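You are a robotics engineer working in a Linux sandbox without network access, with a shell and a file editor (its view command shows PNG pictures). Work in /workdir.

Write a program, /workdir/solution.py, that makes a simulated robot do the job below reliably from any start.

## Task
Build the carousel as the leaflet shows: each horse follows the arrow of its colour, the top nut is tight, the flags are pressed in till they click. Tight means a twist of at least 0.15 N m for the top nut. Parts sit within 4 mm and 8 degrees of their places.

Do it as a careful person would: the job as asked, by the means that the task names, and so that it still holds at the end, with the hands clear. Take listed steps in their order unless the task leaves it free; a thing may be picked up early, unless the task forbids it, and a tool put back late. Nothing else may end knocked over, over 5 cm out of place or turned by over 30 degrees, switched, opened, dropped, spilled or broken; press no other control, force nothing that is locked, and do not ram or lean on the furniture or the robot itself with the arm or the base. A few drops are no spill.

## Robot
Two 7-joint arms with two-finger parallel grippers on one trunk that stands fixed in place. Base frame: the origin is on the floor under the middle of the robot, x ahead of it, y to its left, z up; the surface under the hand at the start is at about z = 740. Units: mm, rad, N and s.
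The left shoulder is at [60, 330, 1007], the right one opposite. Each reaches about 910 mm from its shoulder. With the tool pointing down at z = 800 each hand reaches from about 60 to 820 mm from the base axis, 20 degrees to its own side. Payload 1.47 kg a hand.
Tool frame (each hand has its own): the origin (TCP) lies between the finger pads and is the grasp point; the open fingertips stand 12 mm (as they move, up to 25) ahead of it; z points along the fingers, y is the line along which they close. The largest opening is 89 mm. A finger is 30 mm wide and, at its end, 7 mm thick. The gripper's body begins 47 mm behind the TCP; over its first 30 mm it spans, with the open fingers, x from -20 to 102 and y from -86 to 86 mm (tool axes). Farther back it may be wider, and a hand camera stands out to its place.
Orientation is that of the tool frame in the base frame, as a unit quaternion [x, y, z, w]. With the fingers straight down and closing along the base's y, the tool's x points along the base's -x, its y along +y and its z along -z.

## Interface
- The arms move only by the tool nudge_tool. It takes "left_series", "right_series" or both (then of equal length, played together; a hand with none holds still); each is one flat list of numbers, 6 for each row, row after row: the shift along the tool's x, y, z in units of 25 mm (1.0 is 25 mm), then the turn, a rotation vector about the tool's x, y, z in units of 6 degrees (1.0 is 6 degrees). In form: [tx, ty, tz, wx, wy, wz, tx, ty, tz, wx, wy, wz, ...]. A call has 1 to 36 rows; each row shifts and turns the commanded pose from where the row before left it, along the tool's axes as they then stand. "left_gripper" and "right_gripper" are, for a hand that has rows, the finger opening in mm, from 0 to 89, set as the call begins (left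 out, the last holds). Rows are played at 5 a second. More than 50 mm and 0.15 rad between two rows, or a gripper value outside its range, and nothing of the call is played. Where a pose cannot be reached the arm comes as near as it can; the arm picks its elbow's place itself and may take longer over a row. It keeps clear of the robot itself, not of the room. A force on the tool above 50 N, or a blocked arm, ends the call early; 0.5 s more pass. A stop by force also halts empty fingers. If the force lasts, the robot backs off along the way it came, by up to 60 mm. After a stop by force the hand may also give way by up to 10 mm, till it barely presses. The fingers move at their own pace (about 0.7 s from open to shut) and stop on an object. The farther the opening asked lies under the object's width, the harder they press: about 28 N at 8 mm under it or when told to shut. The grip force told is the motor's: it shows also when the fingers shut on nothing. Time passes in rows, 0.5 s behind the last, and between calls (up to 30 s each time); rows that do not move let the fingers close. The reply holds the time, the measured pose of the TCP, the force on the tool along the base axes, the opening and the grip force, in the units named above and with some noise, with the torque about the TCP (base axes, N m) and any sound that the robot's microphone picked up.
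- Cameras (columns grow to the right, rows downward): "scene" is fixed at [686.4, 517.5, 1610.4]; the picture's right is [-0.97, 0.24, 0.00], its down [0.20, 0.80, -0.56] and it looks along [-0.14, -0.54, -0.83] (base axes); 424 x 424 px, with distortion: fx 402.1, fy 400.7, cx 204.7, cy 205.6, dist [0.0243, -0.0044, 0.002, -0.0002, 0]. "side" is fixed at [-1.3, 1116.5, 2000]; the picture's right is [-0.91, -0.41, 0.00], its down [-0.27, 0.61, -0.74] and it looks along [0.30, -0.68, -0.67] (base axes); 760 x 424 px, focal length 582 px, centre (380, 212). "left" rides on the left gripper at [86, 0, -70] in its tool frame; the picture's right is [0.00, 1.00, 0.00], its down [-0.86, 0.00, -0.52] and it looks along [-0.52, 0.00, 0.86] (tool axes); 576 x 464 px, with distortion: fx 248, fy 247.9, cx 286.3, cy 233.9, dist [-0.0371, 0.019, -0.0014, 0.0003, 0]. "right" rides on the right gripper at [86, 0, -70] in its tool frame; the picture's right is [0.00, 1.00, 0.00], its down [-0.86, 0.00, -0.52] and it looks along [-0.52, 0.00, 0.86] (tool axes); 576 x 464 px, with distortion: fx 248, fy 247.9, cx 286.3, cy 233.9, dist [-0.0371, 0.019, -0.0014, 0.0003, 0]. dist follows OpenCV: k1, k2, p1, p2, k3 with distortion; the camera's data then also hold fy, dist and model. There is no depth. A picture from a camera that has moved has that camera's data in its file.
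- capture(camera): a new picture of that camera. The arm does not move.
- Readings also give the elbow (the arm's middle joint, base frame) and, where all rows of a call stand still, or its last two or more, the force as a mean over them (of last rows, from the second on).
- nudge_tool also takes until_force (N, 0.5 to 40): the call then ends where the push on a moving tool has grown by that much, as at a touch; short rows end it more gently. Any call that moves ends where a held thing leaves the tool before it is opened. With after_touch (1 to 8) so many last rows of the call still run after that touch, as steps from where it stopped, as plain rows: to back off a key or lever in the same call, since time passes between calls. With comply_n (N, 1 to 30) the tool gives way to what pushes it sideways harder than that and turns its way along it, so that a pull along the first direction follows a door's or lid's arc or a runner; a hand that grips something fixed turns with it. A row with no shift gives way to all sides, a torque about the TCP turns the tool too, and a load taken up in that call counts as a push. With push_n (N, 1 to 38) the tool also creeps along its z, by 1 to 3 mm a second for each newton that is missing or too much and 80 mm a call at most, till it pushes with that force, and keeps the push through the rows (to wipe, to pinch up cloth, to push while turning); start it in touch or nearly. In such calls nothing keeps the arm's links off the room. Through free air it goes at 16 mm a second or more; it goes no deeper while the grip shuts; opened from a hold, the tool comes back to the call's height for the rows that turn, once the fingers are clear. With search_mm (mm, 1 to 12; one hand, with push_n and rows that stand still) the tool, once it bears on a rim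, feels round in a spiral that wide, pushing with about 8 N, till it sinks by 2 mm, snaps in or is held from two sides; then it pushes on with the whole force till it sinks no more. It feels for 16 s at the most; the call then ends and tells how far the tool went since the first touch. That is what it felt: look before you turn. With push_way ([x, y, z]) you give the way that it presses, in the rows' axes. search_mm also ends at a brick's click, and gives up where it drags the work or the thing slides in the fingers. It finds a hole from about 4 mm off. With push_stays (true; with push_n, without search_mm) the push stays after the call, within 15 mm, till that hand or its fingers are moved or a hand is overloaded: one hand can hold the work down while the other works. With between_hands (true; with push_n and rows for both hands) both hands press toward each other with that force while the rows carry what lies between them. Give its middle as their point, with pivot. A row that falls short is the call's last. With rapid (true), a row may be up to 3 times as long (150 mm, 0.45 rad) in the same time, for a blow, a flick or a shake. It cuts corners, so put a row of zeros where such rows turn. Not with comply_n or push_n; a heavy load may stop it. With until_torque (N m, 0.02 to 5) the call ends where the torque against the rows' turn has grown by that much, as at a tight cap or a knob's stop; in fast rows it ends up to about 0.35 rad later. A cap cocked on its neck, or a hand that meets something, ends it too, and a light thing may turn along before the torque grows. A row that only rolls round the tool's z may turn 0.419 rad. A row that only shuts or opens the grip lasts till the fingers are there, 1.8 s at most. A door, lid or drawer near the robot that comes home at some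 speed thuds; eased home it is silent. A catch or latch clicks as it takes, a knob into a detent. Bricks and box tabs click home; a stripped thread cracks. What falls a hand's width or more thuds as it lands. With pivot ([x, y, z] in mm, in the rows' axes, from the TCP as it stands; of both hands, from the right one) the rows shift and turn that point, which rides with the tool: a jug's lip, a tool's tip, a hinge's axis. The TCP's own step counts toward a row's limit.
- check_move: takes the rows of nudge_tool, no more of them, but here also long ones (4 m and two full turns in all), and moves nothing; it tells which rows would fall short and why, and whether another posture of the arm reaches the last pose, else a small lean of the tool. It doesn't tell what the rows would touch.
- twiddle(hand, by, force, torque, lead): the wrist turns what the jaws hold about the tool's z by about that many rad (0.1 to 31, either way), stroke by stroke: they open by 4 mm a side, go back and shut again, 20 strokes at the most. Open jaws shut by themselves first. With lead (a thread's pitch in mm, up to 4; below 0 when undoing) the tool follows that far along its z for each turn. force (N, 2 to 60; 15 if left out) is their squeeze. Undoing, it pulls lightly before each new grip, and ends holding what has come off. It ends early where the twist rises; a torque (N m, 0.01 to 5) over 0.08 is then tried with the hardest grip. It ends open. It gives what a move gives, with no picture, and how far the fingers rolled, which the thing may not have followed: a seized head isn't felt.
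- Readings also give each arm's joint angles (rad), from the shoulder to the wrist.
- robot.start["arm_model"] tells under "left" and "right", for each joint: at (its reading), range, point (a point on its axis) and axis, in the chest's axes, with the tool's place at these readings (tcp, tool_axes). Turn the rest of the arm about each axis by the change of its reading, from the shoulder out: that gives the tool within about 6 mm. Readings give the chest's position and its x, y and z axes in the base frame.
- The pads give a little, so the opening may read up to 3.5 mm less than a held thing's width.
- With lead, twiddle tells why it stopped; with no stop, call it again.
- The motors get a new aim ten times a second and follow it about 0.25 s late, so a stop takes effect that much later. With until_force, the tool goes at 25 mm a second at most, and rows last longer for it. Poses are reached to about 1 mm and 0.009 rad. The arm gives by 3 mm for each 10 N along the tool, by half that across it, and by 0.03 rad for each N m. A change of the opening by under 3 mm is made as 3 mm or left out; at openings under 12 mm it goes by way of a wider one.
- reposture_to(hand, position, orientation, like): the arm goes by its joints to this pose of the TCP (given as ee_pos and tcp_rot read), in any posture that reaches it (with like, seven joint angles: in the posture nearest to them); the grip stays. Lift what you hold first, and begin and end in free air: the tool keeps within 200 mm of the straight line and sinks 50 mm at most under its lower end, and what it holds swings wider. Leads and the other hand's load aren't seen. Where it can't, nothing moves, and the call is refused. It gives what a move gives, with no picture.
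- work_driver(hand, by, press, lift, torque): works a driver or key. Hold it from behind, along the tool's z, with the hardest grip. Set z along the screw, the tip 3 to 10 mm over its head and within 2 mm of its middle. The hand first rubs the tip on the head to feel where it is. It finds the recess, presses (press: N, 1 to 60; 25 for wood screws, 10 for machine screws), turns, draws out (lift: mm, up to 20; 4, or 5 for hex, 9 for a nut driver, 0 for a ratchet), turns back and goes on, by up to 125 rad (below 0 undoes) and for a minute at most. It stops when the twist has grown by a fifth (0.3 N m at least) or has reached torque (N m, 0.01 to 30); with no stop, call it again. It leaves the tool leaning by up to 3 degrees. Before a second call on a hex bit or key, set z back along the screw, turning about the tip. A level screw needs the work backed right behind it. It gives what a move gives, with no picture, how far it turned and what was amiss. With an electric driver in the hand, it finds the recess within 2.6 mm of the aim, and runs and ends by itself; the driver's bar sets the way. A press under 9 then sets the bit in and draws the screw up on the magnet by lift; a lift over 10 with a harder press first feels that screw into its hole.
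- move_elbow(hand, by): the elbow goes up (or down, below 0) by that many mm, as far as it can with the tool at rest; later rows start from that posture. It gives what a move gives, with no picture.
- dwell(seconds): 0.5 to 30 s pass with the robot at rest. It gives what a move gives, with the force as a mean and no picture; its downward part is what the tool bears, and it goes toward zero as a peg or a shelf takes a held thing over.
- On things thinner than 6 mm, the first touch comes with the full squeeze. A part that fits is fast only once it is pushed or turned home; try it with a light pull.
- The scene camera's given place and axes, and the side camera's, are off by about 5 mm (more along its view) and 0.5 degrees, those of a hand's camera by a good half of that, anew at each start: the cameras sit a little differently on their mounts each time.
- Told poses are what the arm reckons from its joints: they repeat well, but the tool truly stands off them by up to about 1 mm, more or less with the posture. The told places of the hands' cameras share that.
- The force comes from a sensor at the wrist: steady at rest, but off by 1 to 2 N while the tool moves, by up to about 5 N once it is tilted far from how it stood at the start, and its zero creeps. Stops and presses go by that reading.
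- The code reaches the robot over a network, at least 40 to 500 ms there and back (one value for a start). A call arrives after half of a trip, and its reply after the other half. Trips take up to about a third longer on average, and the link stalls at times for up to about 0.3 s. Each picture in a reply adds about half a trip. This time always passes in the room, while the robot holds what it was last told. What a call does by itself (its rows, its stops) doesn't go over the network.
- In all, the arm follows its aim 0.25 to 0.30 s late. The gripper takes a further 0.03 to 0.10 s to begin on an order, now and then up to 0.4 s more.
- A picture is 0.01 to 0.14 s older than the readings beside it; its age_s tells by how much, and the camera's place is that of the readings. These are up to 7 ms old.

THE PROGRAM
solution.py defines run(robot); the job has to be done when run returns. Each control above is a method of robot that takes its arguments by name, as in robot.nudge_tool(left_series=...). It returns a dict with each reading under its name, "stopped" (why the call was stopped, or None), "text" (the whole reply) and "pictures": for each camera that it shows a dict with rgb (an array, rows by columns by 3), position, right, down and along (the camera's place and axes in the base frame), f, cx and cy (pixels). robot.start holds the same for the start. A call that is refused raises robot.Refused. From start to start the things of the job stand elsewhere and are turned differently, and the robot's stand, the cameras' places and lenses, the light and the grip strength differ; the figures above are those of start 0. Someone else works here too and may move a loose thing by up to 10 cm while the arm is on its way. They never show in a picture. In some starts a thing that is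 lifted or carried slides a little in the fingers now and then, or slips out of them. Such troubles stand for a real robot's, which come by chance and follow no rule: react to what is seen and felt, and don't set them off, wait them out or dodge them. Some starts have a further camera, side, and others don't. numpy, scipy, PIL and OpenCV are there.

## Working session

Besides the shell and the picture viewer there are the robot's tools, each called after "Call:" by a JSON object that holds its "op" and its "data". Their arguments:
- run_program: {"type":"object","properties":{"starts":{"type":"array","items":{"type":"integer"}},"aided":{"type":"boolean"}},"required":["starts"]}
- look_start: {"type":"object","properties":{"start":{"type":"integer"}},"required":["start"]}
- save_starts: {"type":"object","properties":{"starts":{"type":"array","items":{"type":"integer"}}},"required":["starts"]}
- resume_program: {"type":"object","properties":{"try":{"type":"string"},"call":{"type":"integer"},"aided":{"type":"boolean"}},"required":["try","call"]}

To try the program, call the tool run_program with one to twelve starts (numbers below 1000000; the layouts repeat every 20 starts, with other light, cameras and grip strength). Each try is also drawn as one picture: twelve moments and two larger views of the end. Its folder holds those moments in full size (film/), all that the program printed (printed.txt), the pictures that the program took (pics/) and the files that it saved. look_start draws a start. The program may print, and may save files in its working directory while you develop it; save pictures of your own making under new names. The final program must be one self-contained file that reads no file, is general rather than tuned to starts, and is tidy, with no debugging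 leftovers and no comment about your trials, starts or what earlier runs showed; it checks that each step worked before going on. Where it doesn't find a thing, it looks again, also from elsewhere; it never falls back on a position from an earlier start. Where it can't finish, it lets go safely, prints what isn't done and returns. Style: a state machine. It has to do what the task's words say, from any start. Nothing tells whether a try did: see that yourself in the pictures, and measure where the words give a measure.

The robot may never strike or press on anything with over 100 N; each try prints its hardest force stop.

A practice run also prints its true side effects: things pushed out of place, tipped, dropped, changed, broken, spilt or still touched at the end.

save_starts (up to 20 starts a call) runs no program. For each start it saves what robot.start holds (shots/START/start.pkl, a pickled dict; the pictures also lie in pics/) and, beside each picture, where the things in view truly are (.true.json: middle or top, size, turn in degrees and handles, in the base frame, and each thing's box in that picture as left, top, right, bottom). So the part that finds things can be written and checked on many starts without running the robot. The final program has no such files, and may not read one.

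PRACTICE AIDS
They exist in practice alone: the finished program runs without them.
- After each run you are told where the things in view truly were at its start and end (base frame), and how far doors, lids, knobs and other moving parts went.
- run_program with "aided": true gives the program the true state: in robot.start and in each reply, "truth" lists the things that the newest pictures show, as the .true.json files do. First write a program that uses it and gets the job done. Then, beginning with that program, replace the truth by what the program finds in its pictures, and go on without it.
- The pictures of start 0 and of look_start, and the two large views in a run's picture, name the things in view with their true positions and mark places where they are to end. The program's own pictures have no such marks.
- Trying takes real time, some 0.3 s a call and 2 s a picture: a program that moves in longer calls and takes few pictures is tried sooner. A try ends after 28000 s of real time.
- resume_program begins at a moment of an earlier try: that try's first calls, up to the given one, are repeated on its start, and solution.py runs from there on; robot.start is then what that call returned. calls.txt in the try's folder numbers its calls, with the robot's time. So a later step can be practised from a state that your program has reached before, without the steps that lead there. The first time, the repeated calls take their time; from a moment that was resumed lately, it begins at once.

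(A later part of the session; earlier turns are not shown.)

Call:
{"op": "run_program", "data": {"starts": [120,121,122,123,124,125,126,127,128,129,130,131], "aided": false}}

```text
start 120: the program ran to its end; ended at 874 s after 422 calls; force stops 0; side effects: none; picture: runs/035_start120/film.png
truly, at the start (base frame, mm): striped column middle [578.0, -305.0, 793.0], turned -90.0 degrees; pink horse middle [483.0, 335.0, 800.0], turned -90.0 degrees; white horse middle [568.0, 255.0, 800.0], turned -90.0 degrees; teal horse middle [483.0, 255.0, 800.0], turned -90.0 degrees; pink horse middle [483.0, 175.0, 800.0], turned -90.0 degrees; white horse middle [568.0, 335.0, 800.0], turned -90.0 degrees; teal horse middle [568.0, 175.0, 800.0], turned -90.0 degrees; canopy disc middle [663.0, -185.0, 772.0], turned -90.0 degrees; striped roof middle [503.0, -165.0, 770.0], turned -90.0 degrees; top nut middle [488.0, -290.0, 766.0], turned 90.0 degrees; flag peg middle [658.0, 343.0, 774.0], turned -90.0 degrees; flag peg middle [658.0, 301.0, 774.0], turned -90.0 degrees; flag peg middle [658.0, 259.0, 774.0], turned -90.0 degrees; flag peg middle [658.0, 217.0, 774.0], turned -90.0 degrees; flag peg middle [658.0, 175.0, 774.0], turned -90.0 degrees; flag peg middle [658.0, 133.0, 774.0], turned -90.0 degrees
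truly, at the end (base frame, mm): striped column middle [599.0, 17.0, 812.0], turned -91.0 degrees; pink horse middle [546.0, 18.0, 804.0], turned -92.0 degrees; white horse middle [570.0, -29.0, 804.0], turned -32.0 degrees; teal horse middle [574.0, 63.0, 804.0], turned -152.0 degrees; pink horse middle [652.0, 14.0, 804.0], turned 88.0 degrees; white horse middle [627.0, 61.0, 804.0], turned 148.0 degrees; teal horse middle [624.0, -31.0, 804.0], turned 28.0 degrees; canopy disc middle [599.0, 17.0, 867.0], turned -93.0 degrees; striped roof middle [599.0, 17.0, 885.0], turned -93.0 degrees; top nut middle [599.0, 16.0, 923.0], turned -169.0 degrees; flag peg middle [534.0, 13.0, 879.0], turned -95.0 degrees; flag peg middle [569.0, 67.0, 879.0], turned -95.0 degrees; flag peg middle [633.0, 64.0, 879.0], turned -90.0 degrees; flag peg middle [662.0, 7.0, 879.0], turned -95.0 degrees; flag peg middle [628.0, -47.0, 879.0], turned -90.0 degrees; flag peg middle [565.0, -44.0, 879.0], turned -90.0 degrees
The carousel is built.

start 121: the program ran to its end; ended at 897 s after 437 calls; force stops 0; side effects: none; picture: runs/035_start121/film.png
truly, at the start (base frame, mm): striped column middle [578.0, -305.0, 793.0], turned -90.0 degrees; pink horse middle [483.0, 335.0, 800.0], turned -90.0 degrees; white horse middle [568.0, 255.0, 800.0], turned -90.0 degrees; teal horse middle [483.0, 255.0, 800.0], turned -90.0 degrees; pink horse middle [483.0, 175.0, 800.0], turned -90.0 degrees; white horse middle [568.0, 335.0, 800.0], turned -90.0 degrees; teal horse middle [568.0, 175.0, 800.0], turned -90.0 degrees; canopy disc middle [663.0, -185.0, 772.0], turned -90.0 degrees; striped roof middle [503.0, -165.0, 770.0], turned -90.0 degrees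; top nut middle [488.0, -290.0, 766.0], turned 90.0 degrees; flag peg middle [658.0, 343.0, 774.0], turned -90.0 degrees; flag peg middle [658.0, 301.0, 774.0], turned -90.0 degrees; flag peg middle [658.0, 259.0, 774.0], turned -90.0 degrees; flag peg middle [658.0, 217.0, 774.0], turned -90.0 degrees; flag peg middle [658.0, 175.0, 774.0], turned -90.0 degrees; flag peg middle [658.0, 133.0, 774.0], turned -90.0 degrees
truly, at the end (base frame, mm): striped column middle [597.0, 18.0, 812.0], turned -92.0 degrees; pink horse middle [544.0, 20.0, 804.0], turned -93.0 degrees; white horse middle [568.0, -27.0, 804.0], turned -33.0 degrees; teal horse middle [572.0, 65.0, 804.0], turned -153.0 degrees; pink horse middle [650.0, 15.0, 804.0], turned 87.0 degrees; white horse middle [626.0, 62.0, 804.0], turned 147.0 degrees; teal horse middle [621.0, -30.0, 804.0], turned 27.0 degrees; canopy disc middle [597.0, 18.0, 867.0], turned -94.0 degrees; striped roof middle [597.0, 18.0, 885.0], turned -95.0 degrees; top nut middle [596.0, 18.0, 923.0], turned 151.0 degrees; flag peg middle [532.0, 15.0, 879.0], turned -97.0 degrees; flag peg middle [569.0, 68.0, 879.0], turned -92.0 degrees; flag peg middle [633.0, 63.0, 879.0], turned -92.0 degrees; flag peg middle [660.0, 6.0, 879.0], turned -92.0 degrees; flag peg middle [623.0, -47.0, 879.0], turned -98.0 degrees; flag peg middle [560.0, -42.0, 879.0], turned -97.0 degrees
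The carousel is built.

start 122: the program ran to its end; ended at 960 s after 435 calls; force stops 0; side effects: none; picture: runs/035_start122/film.png
truly, at the start (base frame, mm): striped column middle [578.0, -305.0, 793.0], turned -90.0 degrees; pink horse middle [483.0, 335.0, 800.0], turned -90.0 degrees; white horse middle [568.0, 255.0, 800.0], turned -90.0 degrees; teal horse middle [483.0, 255.0, 800.0], turned -90.0 degrees; pink horse middle [483.0, 175.0, 800.0], turned -90.0 degrees; white horse middle [568.0, 335.0, 800.0], turned -90.0 degrees; teal horse middle [568.0, 175.0, 800.0], turned -90.0 degrees; canopy disc middle [663.0, -185.0, 772.0], turned -90.0 degrees; striped roof middle [503.0, -165.0, 770.0], turned -90.0 degrees; top nut middle [488.0, -290.0, 766.0], turned 90.0 degrees; flag peg middle [658.0, 343.0, 774.0], turned -90.0 degrees; flag peg middle [658.0, 301.0, 774.0], turned -90.0 degrees; flag peg middle [658.0, 259.0, 774.0], turned -90.0 degrees; flag peg middle [658.0, 217.0, 774.0], turned -90.0 degrees; flag peg middle [658.0, 175.0, 774.0], turned -90.0 degrees; flag peg middle [658.0, 133.0, 774.0], turned -90.0 degrees
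truly, at the end (base frame, mm): striped column middle [600.0, 17.0, 812.0], turned -94.0 degrees; pink horse middle [547.0, 22.0, 804.0], turned -95.0 degrees; white horse middle [569.0, -26.0, 804.0], turned -35.0 degrees; teal horse middle [578.0, 65.0, 804.0], turned -155.0 degrees; pink horse middle [653.0, 12.0, 804.0], turned 85.0 degrees; white horse middle [631.0, 60.0, 804.0], turned 145.0 degrees; teal horse middle [622.0, -32.0, 804.0], turned 25.0 degrees; canopy disc middle [601.0, 17.0, 867.0], turned -97.0 degrees; striped roof middle [601.0, 17.0, 885.0], turned -97.0 degrees; top nut middle [600.0, 17.0, 923.0], turned -84.0 degrees; flag peg middle [536.0, 17.0, 879.0], turned -99.0 degrees; flag peg middle [575.0, 69.0, 879.0], turned -94.0 degrees; flag peg middle [638.0, 61.0, 879.0], turned -99.0 degrees; flag peg middle [664.0, 3.0, 879.0], turned -94.0 degrees; flag peg middle [625.0, -49.0, 879.0], turned -96.0 degrees; flag peg middle [561.0, -41.0, 879.0], turned -99.0 degrees
The carousel is built.

start 123: the program ran to its end; ended at 1061 s after 442 calls; force stops 0; side effects: none; picture: runs/035_start123/film.png
truly, at the start (base frame, mm): striped column middle [578.0, -305.0, 793.0], turned -90.0 degrees; pink horse middle [483.0, 335.0, 800.0], turned -90.0 degrees; white horse middle [568.0, 255.0, 800.0], turned -90.0 degrees; teal horse middle [483.0, 255.0, 800.0], turned -90.0 degrees; pink horse middle [483.0, 175.0, 800.0], turned -90.0 degrees; white horse middle [568.0, 335.0, 800.0], turned -90.0 degrees; teal horse middle [568.0, 175.0, 800.0], turned -90.0 degrees; canopy disc middle [663.0, -185.0, 772.0], turned -90.0 degrees; striped roof middle [503.0, -165.0, 770.0], turned -90.0 degrees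; top nut middle [488.0, -290.0, 766.0], turned 90.0 degrees; flag peg middle [658.0, 343.0, 774.0], turned -90.0 degrees; flag peg middle [658.0, 301.0, 774.0], turned -90.0 degrees; flag peg middle [658.0, 259.0, 774.0], turned -90.0 degrees; flag peg middle [658.0, 217.0, 774.0], turned -90.0 degrees; flag peg middle [658.0, 175.0, 774.0], turned -90.0 degrees; flag peg middle [658.0, 133.0, 774.0], turned -90.0 degrees
truly, at the end (base frame, mm): striped column middle [599.0, 22.0, 812.0], turned -104.0 degrees; pink horse middle [546.0, 29.0, 804.0], turned -98.0 degrees; white horse middle [567.0, -20.0, 804.0], turned -38.0 degrees; teal horse middle [579.0, 71.0, 804.0], turned -157.0 degrees; pink horse middle [651.0, 15.0, 804.0], turned 82.0 degrees; white horse middle [631.0, 64.0, 804.0], turned 142.0 degrees; teal horse middle [619.0, -27.0, 804.0], turned 22.0 degrees; canopy disc middle [599.0, 22.0, 867.0], turned -105.0 degrees; striped roof middle [599.0, 22.0, 885.0], turned -105.0 degrees; top nut middle [599.0, 22.0, 923.0], turned -86.0 degrees; flag peg middle [536.0, 32.0, 879.0], turned -102.0 degrees; flag peg middle [581.0, 77.0, 879.0], turned -102.0 degrees; flag peg middle [642.0, 61.0, 879.0], turned -106.0 degrees; flag peg middle [659.0, -1.0, 879.0], turned -108.0 degrees; flag peg middle [614.0, -46.0, 879.0], turned -107.0 degrees; flag peg middle [552.0, -30.0, 879.0], turned -106.0 degrees
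The carousel is built.

start 124: the program ran to its end; ended at 942 s after 470 calls; force stops 0; side effects: none; picture: runs/035_start124/film.png
truly, at the start (base frame, mm): striped column middle [578.0, -305.0, 793.0], turned -90.0 degrees; pink horse middle [483.0, 335.0, 800.0], turned -90.0 degrees; white horse middle [568.0, 255.0, 800.0], turned -90.0 degrees; teal horse middle [483.0, 255.0, 800.0], turned -90.0 degrees; pink horse middle [483.0, 175.0, 800.0], turned -90.0 degrees; white horse middle [568.0, 335.0, 800.0], turned -90.0 degrees; teal horse middle [568.0, 175.0, 800.0], turned -90.0 degrees; canopy disc middle [663.0, -185.0, 772.0], turned -90.0 degrees; striped roof middle [503.0, -165.0, 770.0], turned -90.0 degrees; top nut middle [488.0, -290.0, 766.0], turned 90.0 degrees; flag peg middle [658.0, 343.0, 774.0], turned -90.0 degrees; flag peg middle [658.0, 301.0, 774.0], turned -90.0 degrees; flag peg middle [658.0, 259.0, 774.0], turned -90.0 degrees; flag peg middle [658.0, 217.0, 774.0], turned -90.0 degrees; flag peg middle [658.0, 175.0, 774.0], turned -90.0 degrees; flag peg middle [658.0, 133.0, 774.0], turned -90.0 degrees
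truly, at the end (base frame, mm): striped column middle [592.0, 22.0, 812.0], turned -98.0 degrees; pink horse middle [539.0, 29.0, 804.0], turned -98.0 degrees; white horse middle [559.0, -21.0, 804.0], turned -38.0 degrees; teal horse middle [572.0, 70.0, 804.0], turned -157.0 degrees; pink horse middle [644.0, 13.0, 804.0], turned 82.0 degrees; white horse middle [625.0, 63.0, 804.0], turned 142.0 degrees; teal horse middle [611.0, -28.0, 804.0], turned 22.0 degrees; canopy disc middle [592.0, 22.0, 867.0], turned -99.0 degrees; striped roof middle [592.0, 22.0, 885.0], turned -99.0 degrees; top nut middle [592.0, 21.0, 923.0], turned -87.0 degrees; flag peg middle [527.0, 24.0, 879.0], turned -96.0 degrees; flag peg middle [567.0, 75.0, 879.0], turned -102.0 degrees; flag peg middle [630.0, 65.0, 879.0], turned -100.0 degrees; flag peg middle [654.0, 5.0, 879.0], turned -96.0 degrees; flag peg middle [614.0, -45.0, 879.0], turned -99.0 degrees; flag peg middle [550.0, -35.0, 879.0], turned -102.0 degrees
The carousel is built.

start 125: the program ran to its end; ended at 1341 s after 637 calls; force stops 0; side effects: none; picture: runs/035_start125/film.png
truly, at the start (base frame, mm): striped column middle [578.0, -305.0, 793.0], turned -90.0 degrees; pink horse middle [483.0, 335.0, 800.0], turned -90.0 degrees; white horse middle [568.0, 255.0, 800.0], turned -90.0 degrees; teal horse middle [483.0, 255.0, 800.0], turned -90.0 degrees; pink horse middle [483.0, 175.0, 800.0], turned -90.0 degrees; white horse middle [568.0, 335.0, 800.0], turned -90.0 degrees; teal horse middle [568.0, 175.0, 800.0], turned -90.0 degrees; canopy disc middle [663.0, -185.0, 772.0], turned -90.0 degrees; striped roof middle [503.0, -165.0, 770.0], turned -90.0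 degrees; top nut middle [488.0, -290.0, 766.0], turned 90.0 degrees; flag peg middle [658.0, 343.0, 774.0], turned -90.0 degrees; flag peg middle [658.0, 301.0, 774.0], turned -90.0 degrees; flag peg middle [658.0, 259.0, 774.0], turned -90.0 degrees; flag peg middle [658.0, 217.0, 774.0], turned -90.0 degrees; flag peg middle [658.0, 175.0, 774.0], turned -90.0 degrees; flag peg middle [658.0, 133.0, 774.0], turned -90.0 degrees
truly, at the end (base frame, mm): striped column middle [597.0, 19.0, 812.0], turned 172.0 degrees; pink horse middle [544.0, 26.0, 804.0], turned -98.0 degrees; white horse middle [564.0, -23.0, 804.0], turned -38.0 degrees; teal horse middle [577.0, 68.0, 804.0], turned -155.0 degrees; pink horse middle [649.0, 12.0, 804.0], turned 82.0 degrees; white horse middle [629.0, 61.0, 804.0], turned 142.0 degrees; teal horse middle [617.0, -30.0, 804.0], turned 22.0 degrees; canopy disc middle [597.0, 19.0, 867.0], turned -99.0 degrees; striped roof middle [597.0, 19.0, 885.0], turned -99.0 degrees; top nut middle [597.0, 19.0, 923.0], turned 115.0 degrees; flag peg middle [533.0, 22.0, 879.0], turned -97.0 degrees; flag peg middle [573.0, 72.0, 879.0], turned -96.0 degrees; flag peg middle [637.0, 62.0, 879.0], turned -96.0 degrees; flag peg middle [660.0, 3.0, 879.0], turned -96.0 degrees; flag peg middle [620.0, -47.0, 879.0], turned -97.0 degrees; flag peg middle [556.0, -38.0, 879.0], turned -99.0 degrees
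The carousel is built.

start 126: the program ran to its end; ended at 1014 s after 416 calls; force stops 0; side effects: none; picture: runs/035_start126/film.png
truly, at the start (base frame, mm): striped column middle [578.0, -305.0, 793.0], turned -90.0 degrees; pink horse middle [483.0, 335.0, 800.0], turned -90.0 degrees; white horse middle [568.0, 255.0, 800.0], turned -90.0 degrees; teal horse middle [483.0, 255.0, 800.0], turned -90.0 degrees; pink horse middle [483.0, 175.0, 800.0], turned -90.0 degrees; white horse middle [568.0, 335.0, 800.0], turned -90.0 degrees; teal horse middle [568.0, 175.0, 800.0], turned -90.0 degrees; canopy disc middle [663.0, -185.0, 772.0], turned -90.0 degrees; striped roof middle [503.0, -165.0, 770.0], turned -90.0 degrees; top nut middle [488.0, -290.0, 766.0], turned 90.0 degrees; flag peg middle [658.0, 343.0, 774.0], turned -90.0 degrees; flag peg middle [658.0, 301.0, 774.0], turned -90.0 degrees; flag peg middle [658.0, 259.0, 774.0], turned -90.0 degrees; flag peg middle [658.0, 217.0, 774.0], turned -90.0 degrees; flag peg middle [658.0, 175.0, 774.0], turned -90.0 degrees; flag peg middle [658.0, 133.0, 774.0], turned -90.0 degrees
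truly, at the end (base frame, mm): striped column middle [597.0, 14.0, 812.0], turned -97.0 degrees; pink horse middle [543.0, 21.0, 804.0], turned -98.0 degrees; white horse middle [564.0, -29.0, 804.0], turned -38.0 degrees; teal horse middle [576.0, 62.0, 804.0], turned -157.0 degrees; pink horse middle [649.0, 7.0, 804.0], turned 82.0 degrees; white horse middle [629.0, 56.0, 804.0], turned 142.0 degrees; teal horse middle [617.0, -36.0, 804.0], turned 22.0 degrees; canopy disc middle [597.0, 14.0, 867.0], turned -97.0 degrees; striped roof middle [597.0, 14.0, 885.0], turned -97.0 degrees; top nut middle [596.0, 14.0, 923.0], turned -86.0 degrees; flag peg middle [532.0, 15.0, 879.0], turned -100.0 degrees; flag peg middle [572.0, 66.0, 879.0], turned -95.0 degrees; flag peg middle [635.0, 58.0, 879.0], turned -97.0 degrees; flag peg middle [659.0, -1.0, 879.0], turned -100.0 degrees; flag peg middle [620.0, -52.0, 879.0], turned -100.0 degrees; flag peg middle [557.0, -44.0, 879.0], turned -99.0 degrees
The carousel is built.

start 127: the program ran to its end; ended at 960 s after 430 calls; force stops 0; side effects: none; picture: runs/035_start127/film.png
truly, at the start (base frame, mm): striped column middle [578.0, -305.0, 793.0], turned -90.0 degrees; pink horse middle [483.0, 335.0, 800.0], turned -90.0 degrees; white horse middle [568.0, 255.0, 800.0], turned -90.0 degrees; teal horse middle [483.0, 255.0, 800.0], turned -90.0 degrees; pink horse middle [483.0, 175.0, 800.0], turned -90.0 degrees; white horse middle [568.0, 335.0, 800.0], turned -90.0 degrees; teal horse middle [568.0, 175.0, 800.0], turned -90.0 degrees; canopy disc middle [663.0, -185.0, 772.0], turned -90.0 degrees; striped roof middle [503.0, -165.0, 770.0], turned -90.0 degrees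; top nut middle [488.0, -290.0, 766.0], turned 90.0 degrees; flag peg middle [658.0, 343.0, 774.0], turned -90.0 degrees; flag peg middle [658.0, 301.0, 774.0], turned -90.0 degrees; flag peg middle [658.0, 259.0, 774.0], turned -90.0 degrees; flag peg middle [658.0, 217.0, 774.0], turned -90.0 degrees; flag peg middle [658.0, 175.0, 774.0], turned -90.0 degrees; flag peg middle [658.0, 133.0, 774.0], turned -90.0 degrees
truly, at the end (base frame, mm): striped column middle [597.0, 17.0, 812.0], turned -91.0 degrees; pink horse middle [543.0, 19.0, 804.0], turned -92.0 degrees; white horse middle [568.0, -28.0, 804.0], turned -31.0 degrees; teal horse middle [571.0, 64.0, 804.0], turned -152.0 degrees; pink horse middle [649.0, 15.0, 804.0], turned 88.0 degrees; white horse middle [625.0, 62.0, 804.0], turned 148.0 degrees; teal horse middle [622.0, -30.0, 804.0], turned 28.0 degrees; canopy disc middle [596.0, 18.0, 867.0], turned -91.0 degrees; striped roof middle [596.0, 17.0, 885.0], turned -91.0 degrees; top nut middle [596.0, 17.0, 923.0], turned -82.0 degrees; flag peg middle [533.0, 11.0, 879.0], turned -88.0 degrees; flag peg middle [565.0, 66.0, 879.0], turned -88.0 degrees; flag peg middle [629.0, 66.0, 879.0], turned -93.0 degrees; flag peg middle [661.0, 10.0, 879.0], turned -87.0 degrees; flag peg middle [627.0, -45.0, 879.0], turned -93.0 degrees; flag peg middle [563.0, -44.0, 879.0], turned -93.0 degrees
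The carousel is built.

start 128: the program ran to its end; ended at 1100 s after 477 calls; force stops 0; side effects: none; picture: runs/035_start128/film.png
truly, at the start (base frame, mm): striped column middle [578.0, -305.0, 793.0], turned -90.0 degrees; pink horse middle [483.0, 335.0, 800.0], turned -90.0 degrees; white horse middle [568.0, 255.0, 800.0], turned -90.0 degrees; teal horse middle [483.0, 255.0, 800.0], turned -90.0 degrees; pink horse middle [483.0, 175.0, 800.0], turned -90.0 degrees; white horse middle [568.0, 335.0, 800.0], turned -90.0 degrees; teal horse middle [568.0, 175.0, 800.0], turned -90.0 degrees; canopy disc middle [663.0, -185.0, 772.0], turned -90.0 degrees; striped roof middle [503.0, -165.0, 770.0], turned -90.0 degrees; top nut middle [488.0, -290.0, 766.0], turned 90.0 degrees; flag peg middle [658.0, 343.0, 774.0], turned -90.0 degrees; flag peg middle [658.0, 301.0, 774.0], turned -90.0 degrees; flag peg middle [658.0, 259.0, 774.0], turned -90.0 degrees; flag peg middle [658.0, 217.0, 774.0], turned -90.0 degrees; flag peg middle [658.0, 175.0, 774.0], turned -90.0 degrees; flag peg middle [658.0, 133.0, 774.0], turned -90.0 degrees
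truly, at the end (base frame, mm): striped column middle [597.0, 13.0, 812.0], turned -93.0 degrees; pink horse middle [544.0, 17.0, 804.0], turned -93.0 degrees; white horse middle [569.0, -31.0, 804.0], turned -33.0 degrees; teal horse middle [573.0, 61.0, 804.0], turned -153.0 degrees; pink horse middle [651.0, 11.0, 804.0], turned 87.0 degrees; white horse middle [626.0, 58.0, 804.0], turned 147.0 degrees; teal horse middle [622.0, -34.0, 804.0], turned 28.0 degrees; canopy disc middle [597.0, 13.0, 867.0], turned -93.0 degrees; striped roof middle [598.0, 14.0, 885.0], turned -93.0 degrees; top nut middle [597.0, 14.0, 923.0], turned 151.0 degrees; flag peg middle [533.0, 9.0, 879.0], turned -96.0 degrees; flag peg middle [568.0, 63.0, 879.0], turned -93.0 degrees; flag peg middle [632.0, 60.0, 879.0], turned -91.0 degrees; flag peg middle [661.0, 3.0, 879.0], turned -95.0 degrees; flag peg middle [625.0, -51.0, 879.0], turned -97.0 degrees; flag peg middle [562.0, -48.0, 879.0], turned -96.0 degrees
The carousel is built.

start 129: the program ran to its end; ended at 1254 s after 536 calls; force stops 0; side effects: none; picture: runs/035_start129/film.png
truly, at the start (base frame, mm): striped column middle [578.0, -305.0, 793.0], turned -90.0 degrees; pink horse middle [483.0, 335.0, 800.0], turned -90.0 degrees; white horse middle [568.0, 255.0, 800.0], turned -90.0 degrees; teal horse middle [483.0, 255.0, 800.0], turned -90.0 degrees; pink horse middle [483.0, 175.0, 800.0], turned -90.0 degrees; white horse middle [568.0, 335.0, 800.0], turned -90.0 degrees; teal horse middle [568.0, 175.0, 800.0], turned -90.0 degrees; canopy disc middle [663.0, -185.0, 772.0], turned -90.0 degrees; striped roof middle [503.0, -165.0, 770.0], turned -90.0 degrees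; top nut middle [488.0, -290.0, 766.0], turned 90.0 degrees; flag peg middle [658.0, 343.0, 774.0], turned -90.0 degrees; flag peg middle [658.0, 301.0, 774.0], turned -90.0 degrees; flag peg middle [658.0, 259.0, 774.0], turned -90.0 degrees; flag peg middle [658.0, 217.0, 774.0], turned -90.0 degrees; flag peg middle [658.0, 175.0, 774.0], turned -90.0 degrees; flag peg middle [658.0, 133.0, 774.0], turned -90.0 degrees
truly, at the end (base frame, mm): striped column middle [599.0, 22.0, 812.0], turned -95.0 degrees; pink horse middle [545.0, 27.0, 804.0], turned -96.0 degrees; white horse middle [567.0, -22.0, 804.0], turned -36.0 degrees; teal horse middle [576.0, 70.0, 804.0], turned -156.0 degrees; pink horse middle [651.0, 16.0, 804.0], turned 84.0 degrees; white horse middle [629.0, 65.0, 804.0], turned 144.0 degrees; teal horse middle [620.0, -27.0, 804.0], turned 24.0 degrees; canopy disc middle [599.0, 22.0, 867.0], turned -95.0 degrees; striped roof middle [599.0, 22.0, 885.0], turned -95.0 degrees; top nut middle [598.0, 22.0, 923.0], turned -85.0 degrees; flag peg middle [534.0, 21.0, 879.0], turned -96.0 degrees; flag peg middle [571.0, 73.0, 879.0], turned -98.0 degrees; flag peg middle [635.0, 67.0, 879.0], turned -98.0 degrees; flag peg middle [661.0, 9.0, 879.0], turned -98.0 degrees; flag peg middle [625.0, -43.0, 879.0], turned -94.0 degrees; flag peg middle [561.0, -37.0, 879.0], turned -97.0 degrees
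The carousel is built.

start 130: the program ran to its end; ended at 920 s after 443 calls; force stops 0; side effects: none; picture: runs/035_start130/film.png
truly, at the start (base frame, mm): striped column middle [578.0, -305.0, 793.0], turned -90.0 degrees; pink horse middle [483.0, 335.0, 800.0], turned -90.0 degrees; white horse middle [568.0, 255.0, 800.0], turned -90.0 degrees; teal horse middle [483.0, 255.0, 800.0], turned -90.0 degrees; pink horse middle [483.0, 175.0, 800.0], turned -90.0 degrees; white horse middle [568.0, 335.0, 800.0], turned -90.0 degrees; teal horse middle [568.0, 175.0, 800.0], turned -90.0 degrees; canopy disc middle [663.0, -185.0, 772.0], turned -90.0 degrees; striped roof middle [503.0, -165.0, 770.0], turned -90.0 degrees; top nut middle [488.0, -290.0, 766.0], turned 90.0 degrees; flag peg middle [658.0, 343.0, 774.0], turned -90.0 degrees; flag peg middle [658.0, 301.0, 774.0], turned -90.0 degrees; flag peg middle [658.0, 259.0, 774.0], turned -90.0 degrees; flag peg middle [658.0, 217.0, 774.0], turned -90.0 degrees; flag peg middle [658.0, 175.0, 774.0], turned -90.0 degrees; flag peg middle [658.0, 133.0, 774.0], turned -90.0 degrees
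truly, at the end (base frame, mm): striped column middle [596.0, 23.0, 812.0], turned -97.0 degrees; pink horse middle [543.0, 30.0, 804.0], turned -97.0 degrees; white horse middle [563.0, -20.0, 804.0], turned -37.0 degrees; teal horse middle [575.0, 72.0, 804.0], turned -157.0 degrees; pink horse middle [648.0, 16.0, 804.0], turned 83.0 degrees; white horse middle [627.0, 65.0, 804.0], turned 143.0 degrees; teal horse middle [616.0, -26.0, 804.0], turned 23.0 degrees; canopy disc middle [596.0, 22.0, 867.0], turned -99.0 degrees; striped roof middle [595.0, 22.0, 885.0], turned -99.0 degrees; top nut middle [595.0, 23.0, 923.0], turned 117.0 degrees; flag peg middle [532.0, 25.0, 879.0], turned -96.0 degrees; flag peg middle [572.0, 75.0, 879.0], turned -96.0 degrees; flag peg middle [635.0, 65.0, 879.0], turned -95.0 degrees; flag peg middle [658.0, 6.0, 879.0], turned -96.0 degrees; flag peg middle [618.0, -44.0, 879.0], turned -97.0 degrees; flag peg middle [555.0, -34.0, 879.0], turned -98.0 degrees
The carousel is built.

start 131: the program ran to its end; ended at 1184 s after 521 calls; force stops 0; side effects: none; picture: runs/035_start131/film.png
truly, at the start (base frame, mm): striped column middle [578.0, -305.0, 793.0], turned -90.0 degrees; pink horse middle [483.0, 335.0, 800.0], turned -90.0 degrees; white horse middle [568.0, 255.0, 800.0], turned -90.0 degrees; teal horse middle [483.0, 255.0, 800.0], turned -90.0 degrees; pink horse middle [483.0, 175.0, 800.0], turned -90.0 degrees; white horse middle [568.0, 335.0, 800.0], turned -90.0 degrees; teal horse middle [568.0, 175.0, 800.0], turned -90.0 degrees; canopy disc middle [663.0, -185.0, 772.0], turned -90.0 degrees; striped roof middle [503.0, -165.0, 770.0], turned -90.0 degrees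; top nut middle [488.0, -290.0, 766.0], turned 90.0 degrees; flag peg middle [658.0, 343.0, 774.0], turned -90.0 degrees; flag peg middle [658.0, 301.0, 774.0], turned -90.0 degrees; flag peg middle [658.0, 259.0, 774.0], turned -90.0 degrees; flag peg middle [658.0, 217.0, 774.0], turned -90.0 degrees; flag peg middle [658.0, 175.0, 774.0], turned -90.0 degrees; flag peg middle [658.0, 133.0, 774.0], turned -90.0 degrees
truly, at the end (base frame, mm): striped column middle [598.0, 20.0, 812.0], turned -144.0 degrees; pink horse middle [545.0, 20.0, 804.0], turned -89.0 degrees; white horse middle [572.0, -25.0, 804.0], turned -29.0 degrees; teal horse middle [571.0, 67.0, 804.0], turned -149.0 degrees; pink horse middle [662.0, 22.0, 819.0], turned 88.0 degrees; white horse middle [624.0, 67.0, 804.0], turned 151.0 degrees; teal horse middle [625.0, -25.0, 804.0], turned 31.0 degrees; canopy disc middle [598.0, 21.0, 876.0], turned -98.0 degrees; striped roof middle [598.0, 21.0, 895.0], turned -97.0 degrees; top nut middle [489.0, -289.0, 766.0], turned 90.0 degrees; flag peg middle [658.0, 343.0, 774.0], turned -90.0 degrees; flag peg middle [658.0, 301.0, 774.0], turned -90.0 degrees; flag peg middle [658.0, 259.0, 774.0], turned -90.0 degrees; flag peg middle [658.0, 217.0, 774.0], turned -90.0 degrees; flag peg middle [658.0, 175.0, 774.0], turned -90.0 degrees; flag peg middle [658.0, 133.0, 774.0], turned -90.0 degrees
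Stopped: cannot fit the top nut
Not done: top nut, flag, flag, flag, flag, flag, flag
```

```bash
cd /workdir; ls; ls runs | tail -15; wc -l src/*.py solution.py; cmp solution.py dev/final_v7.py && echo same
```

```text
dev
pics
runs
shots
show.py
solution.py
src
start0
v
033_start104
034_start105
034_start106
035_start120
035_start121
035_start122
035_start123
035_start124
035_start125
035_start126
035_start127
035_start128
035_start129
035_start130
035_start131
   617 src/a_vision.py
   143 src/a_vision2.py
   362 src/b_arm.py
   792 src/c_job.py
  1914 solution.py
  3828 total
same
```

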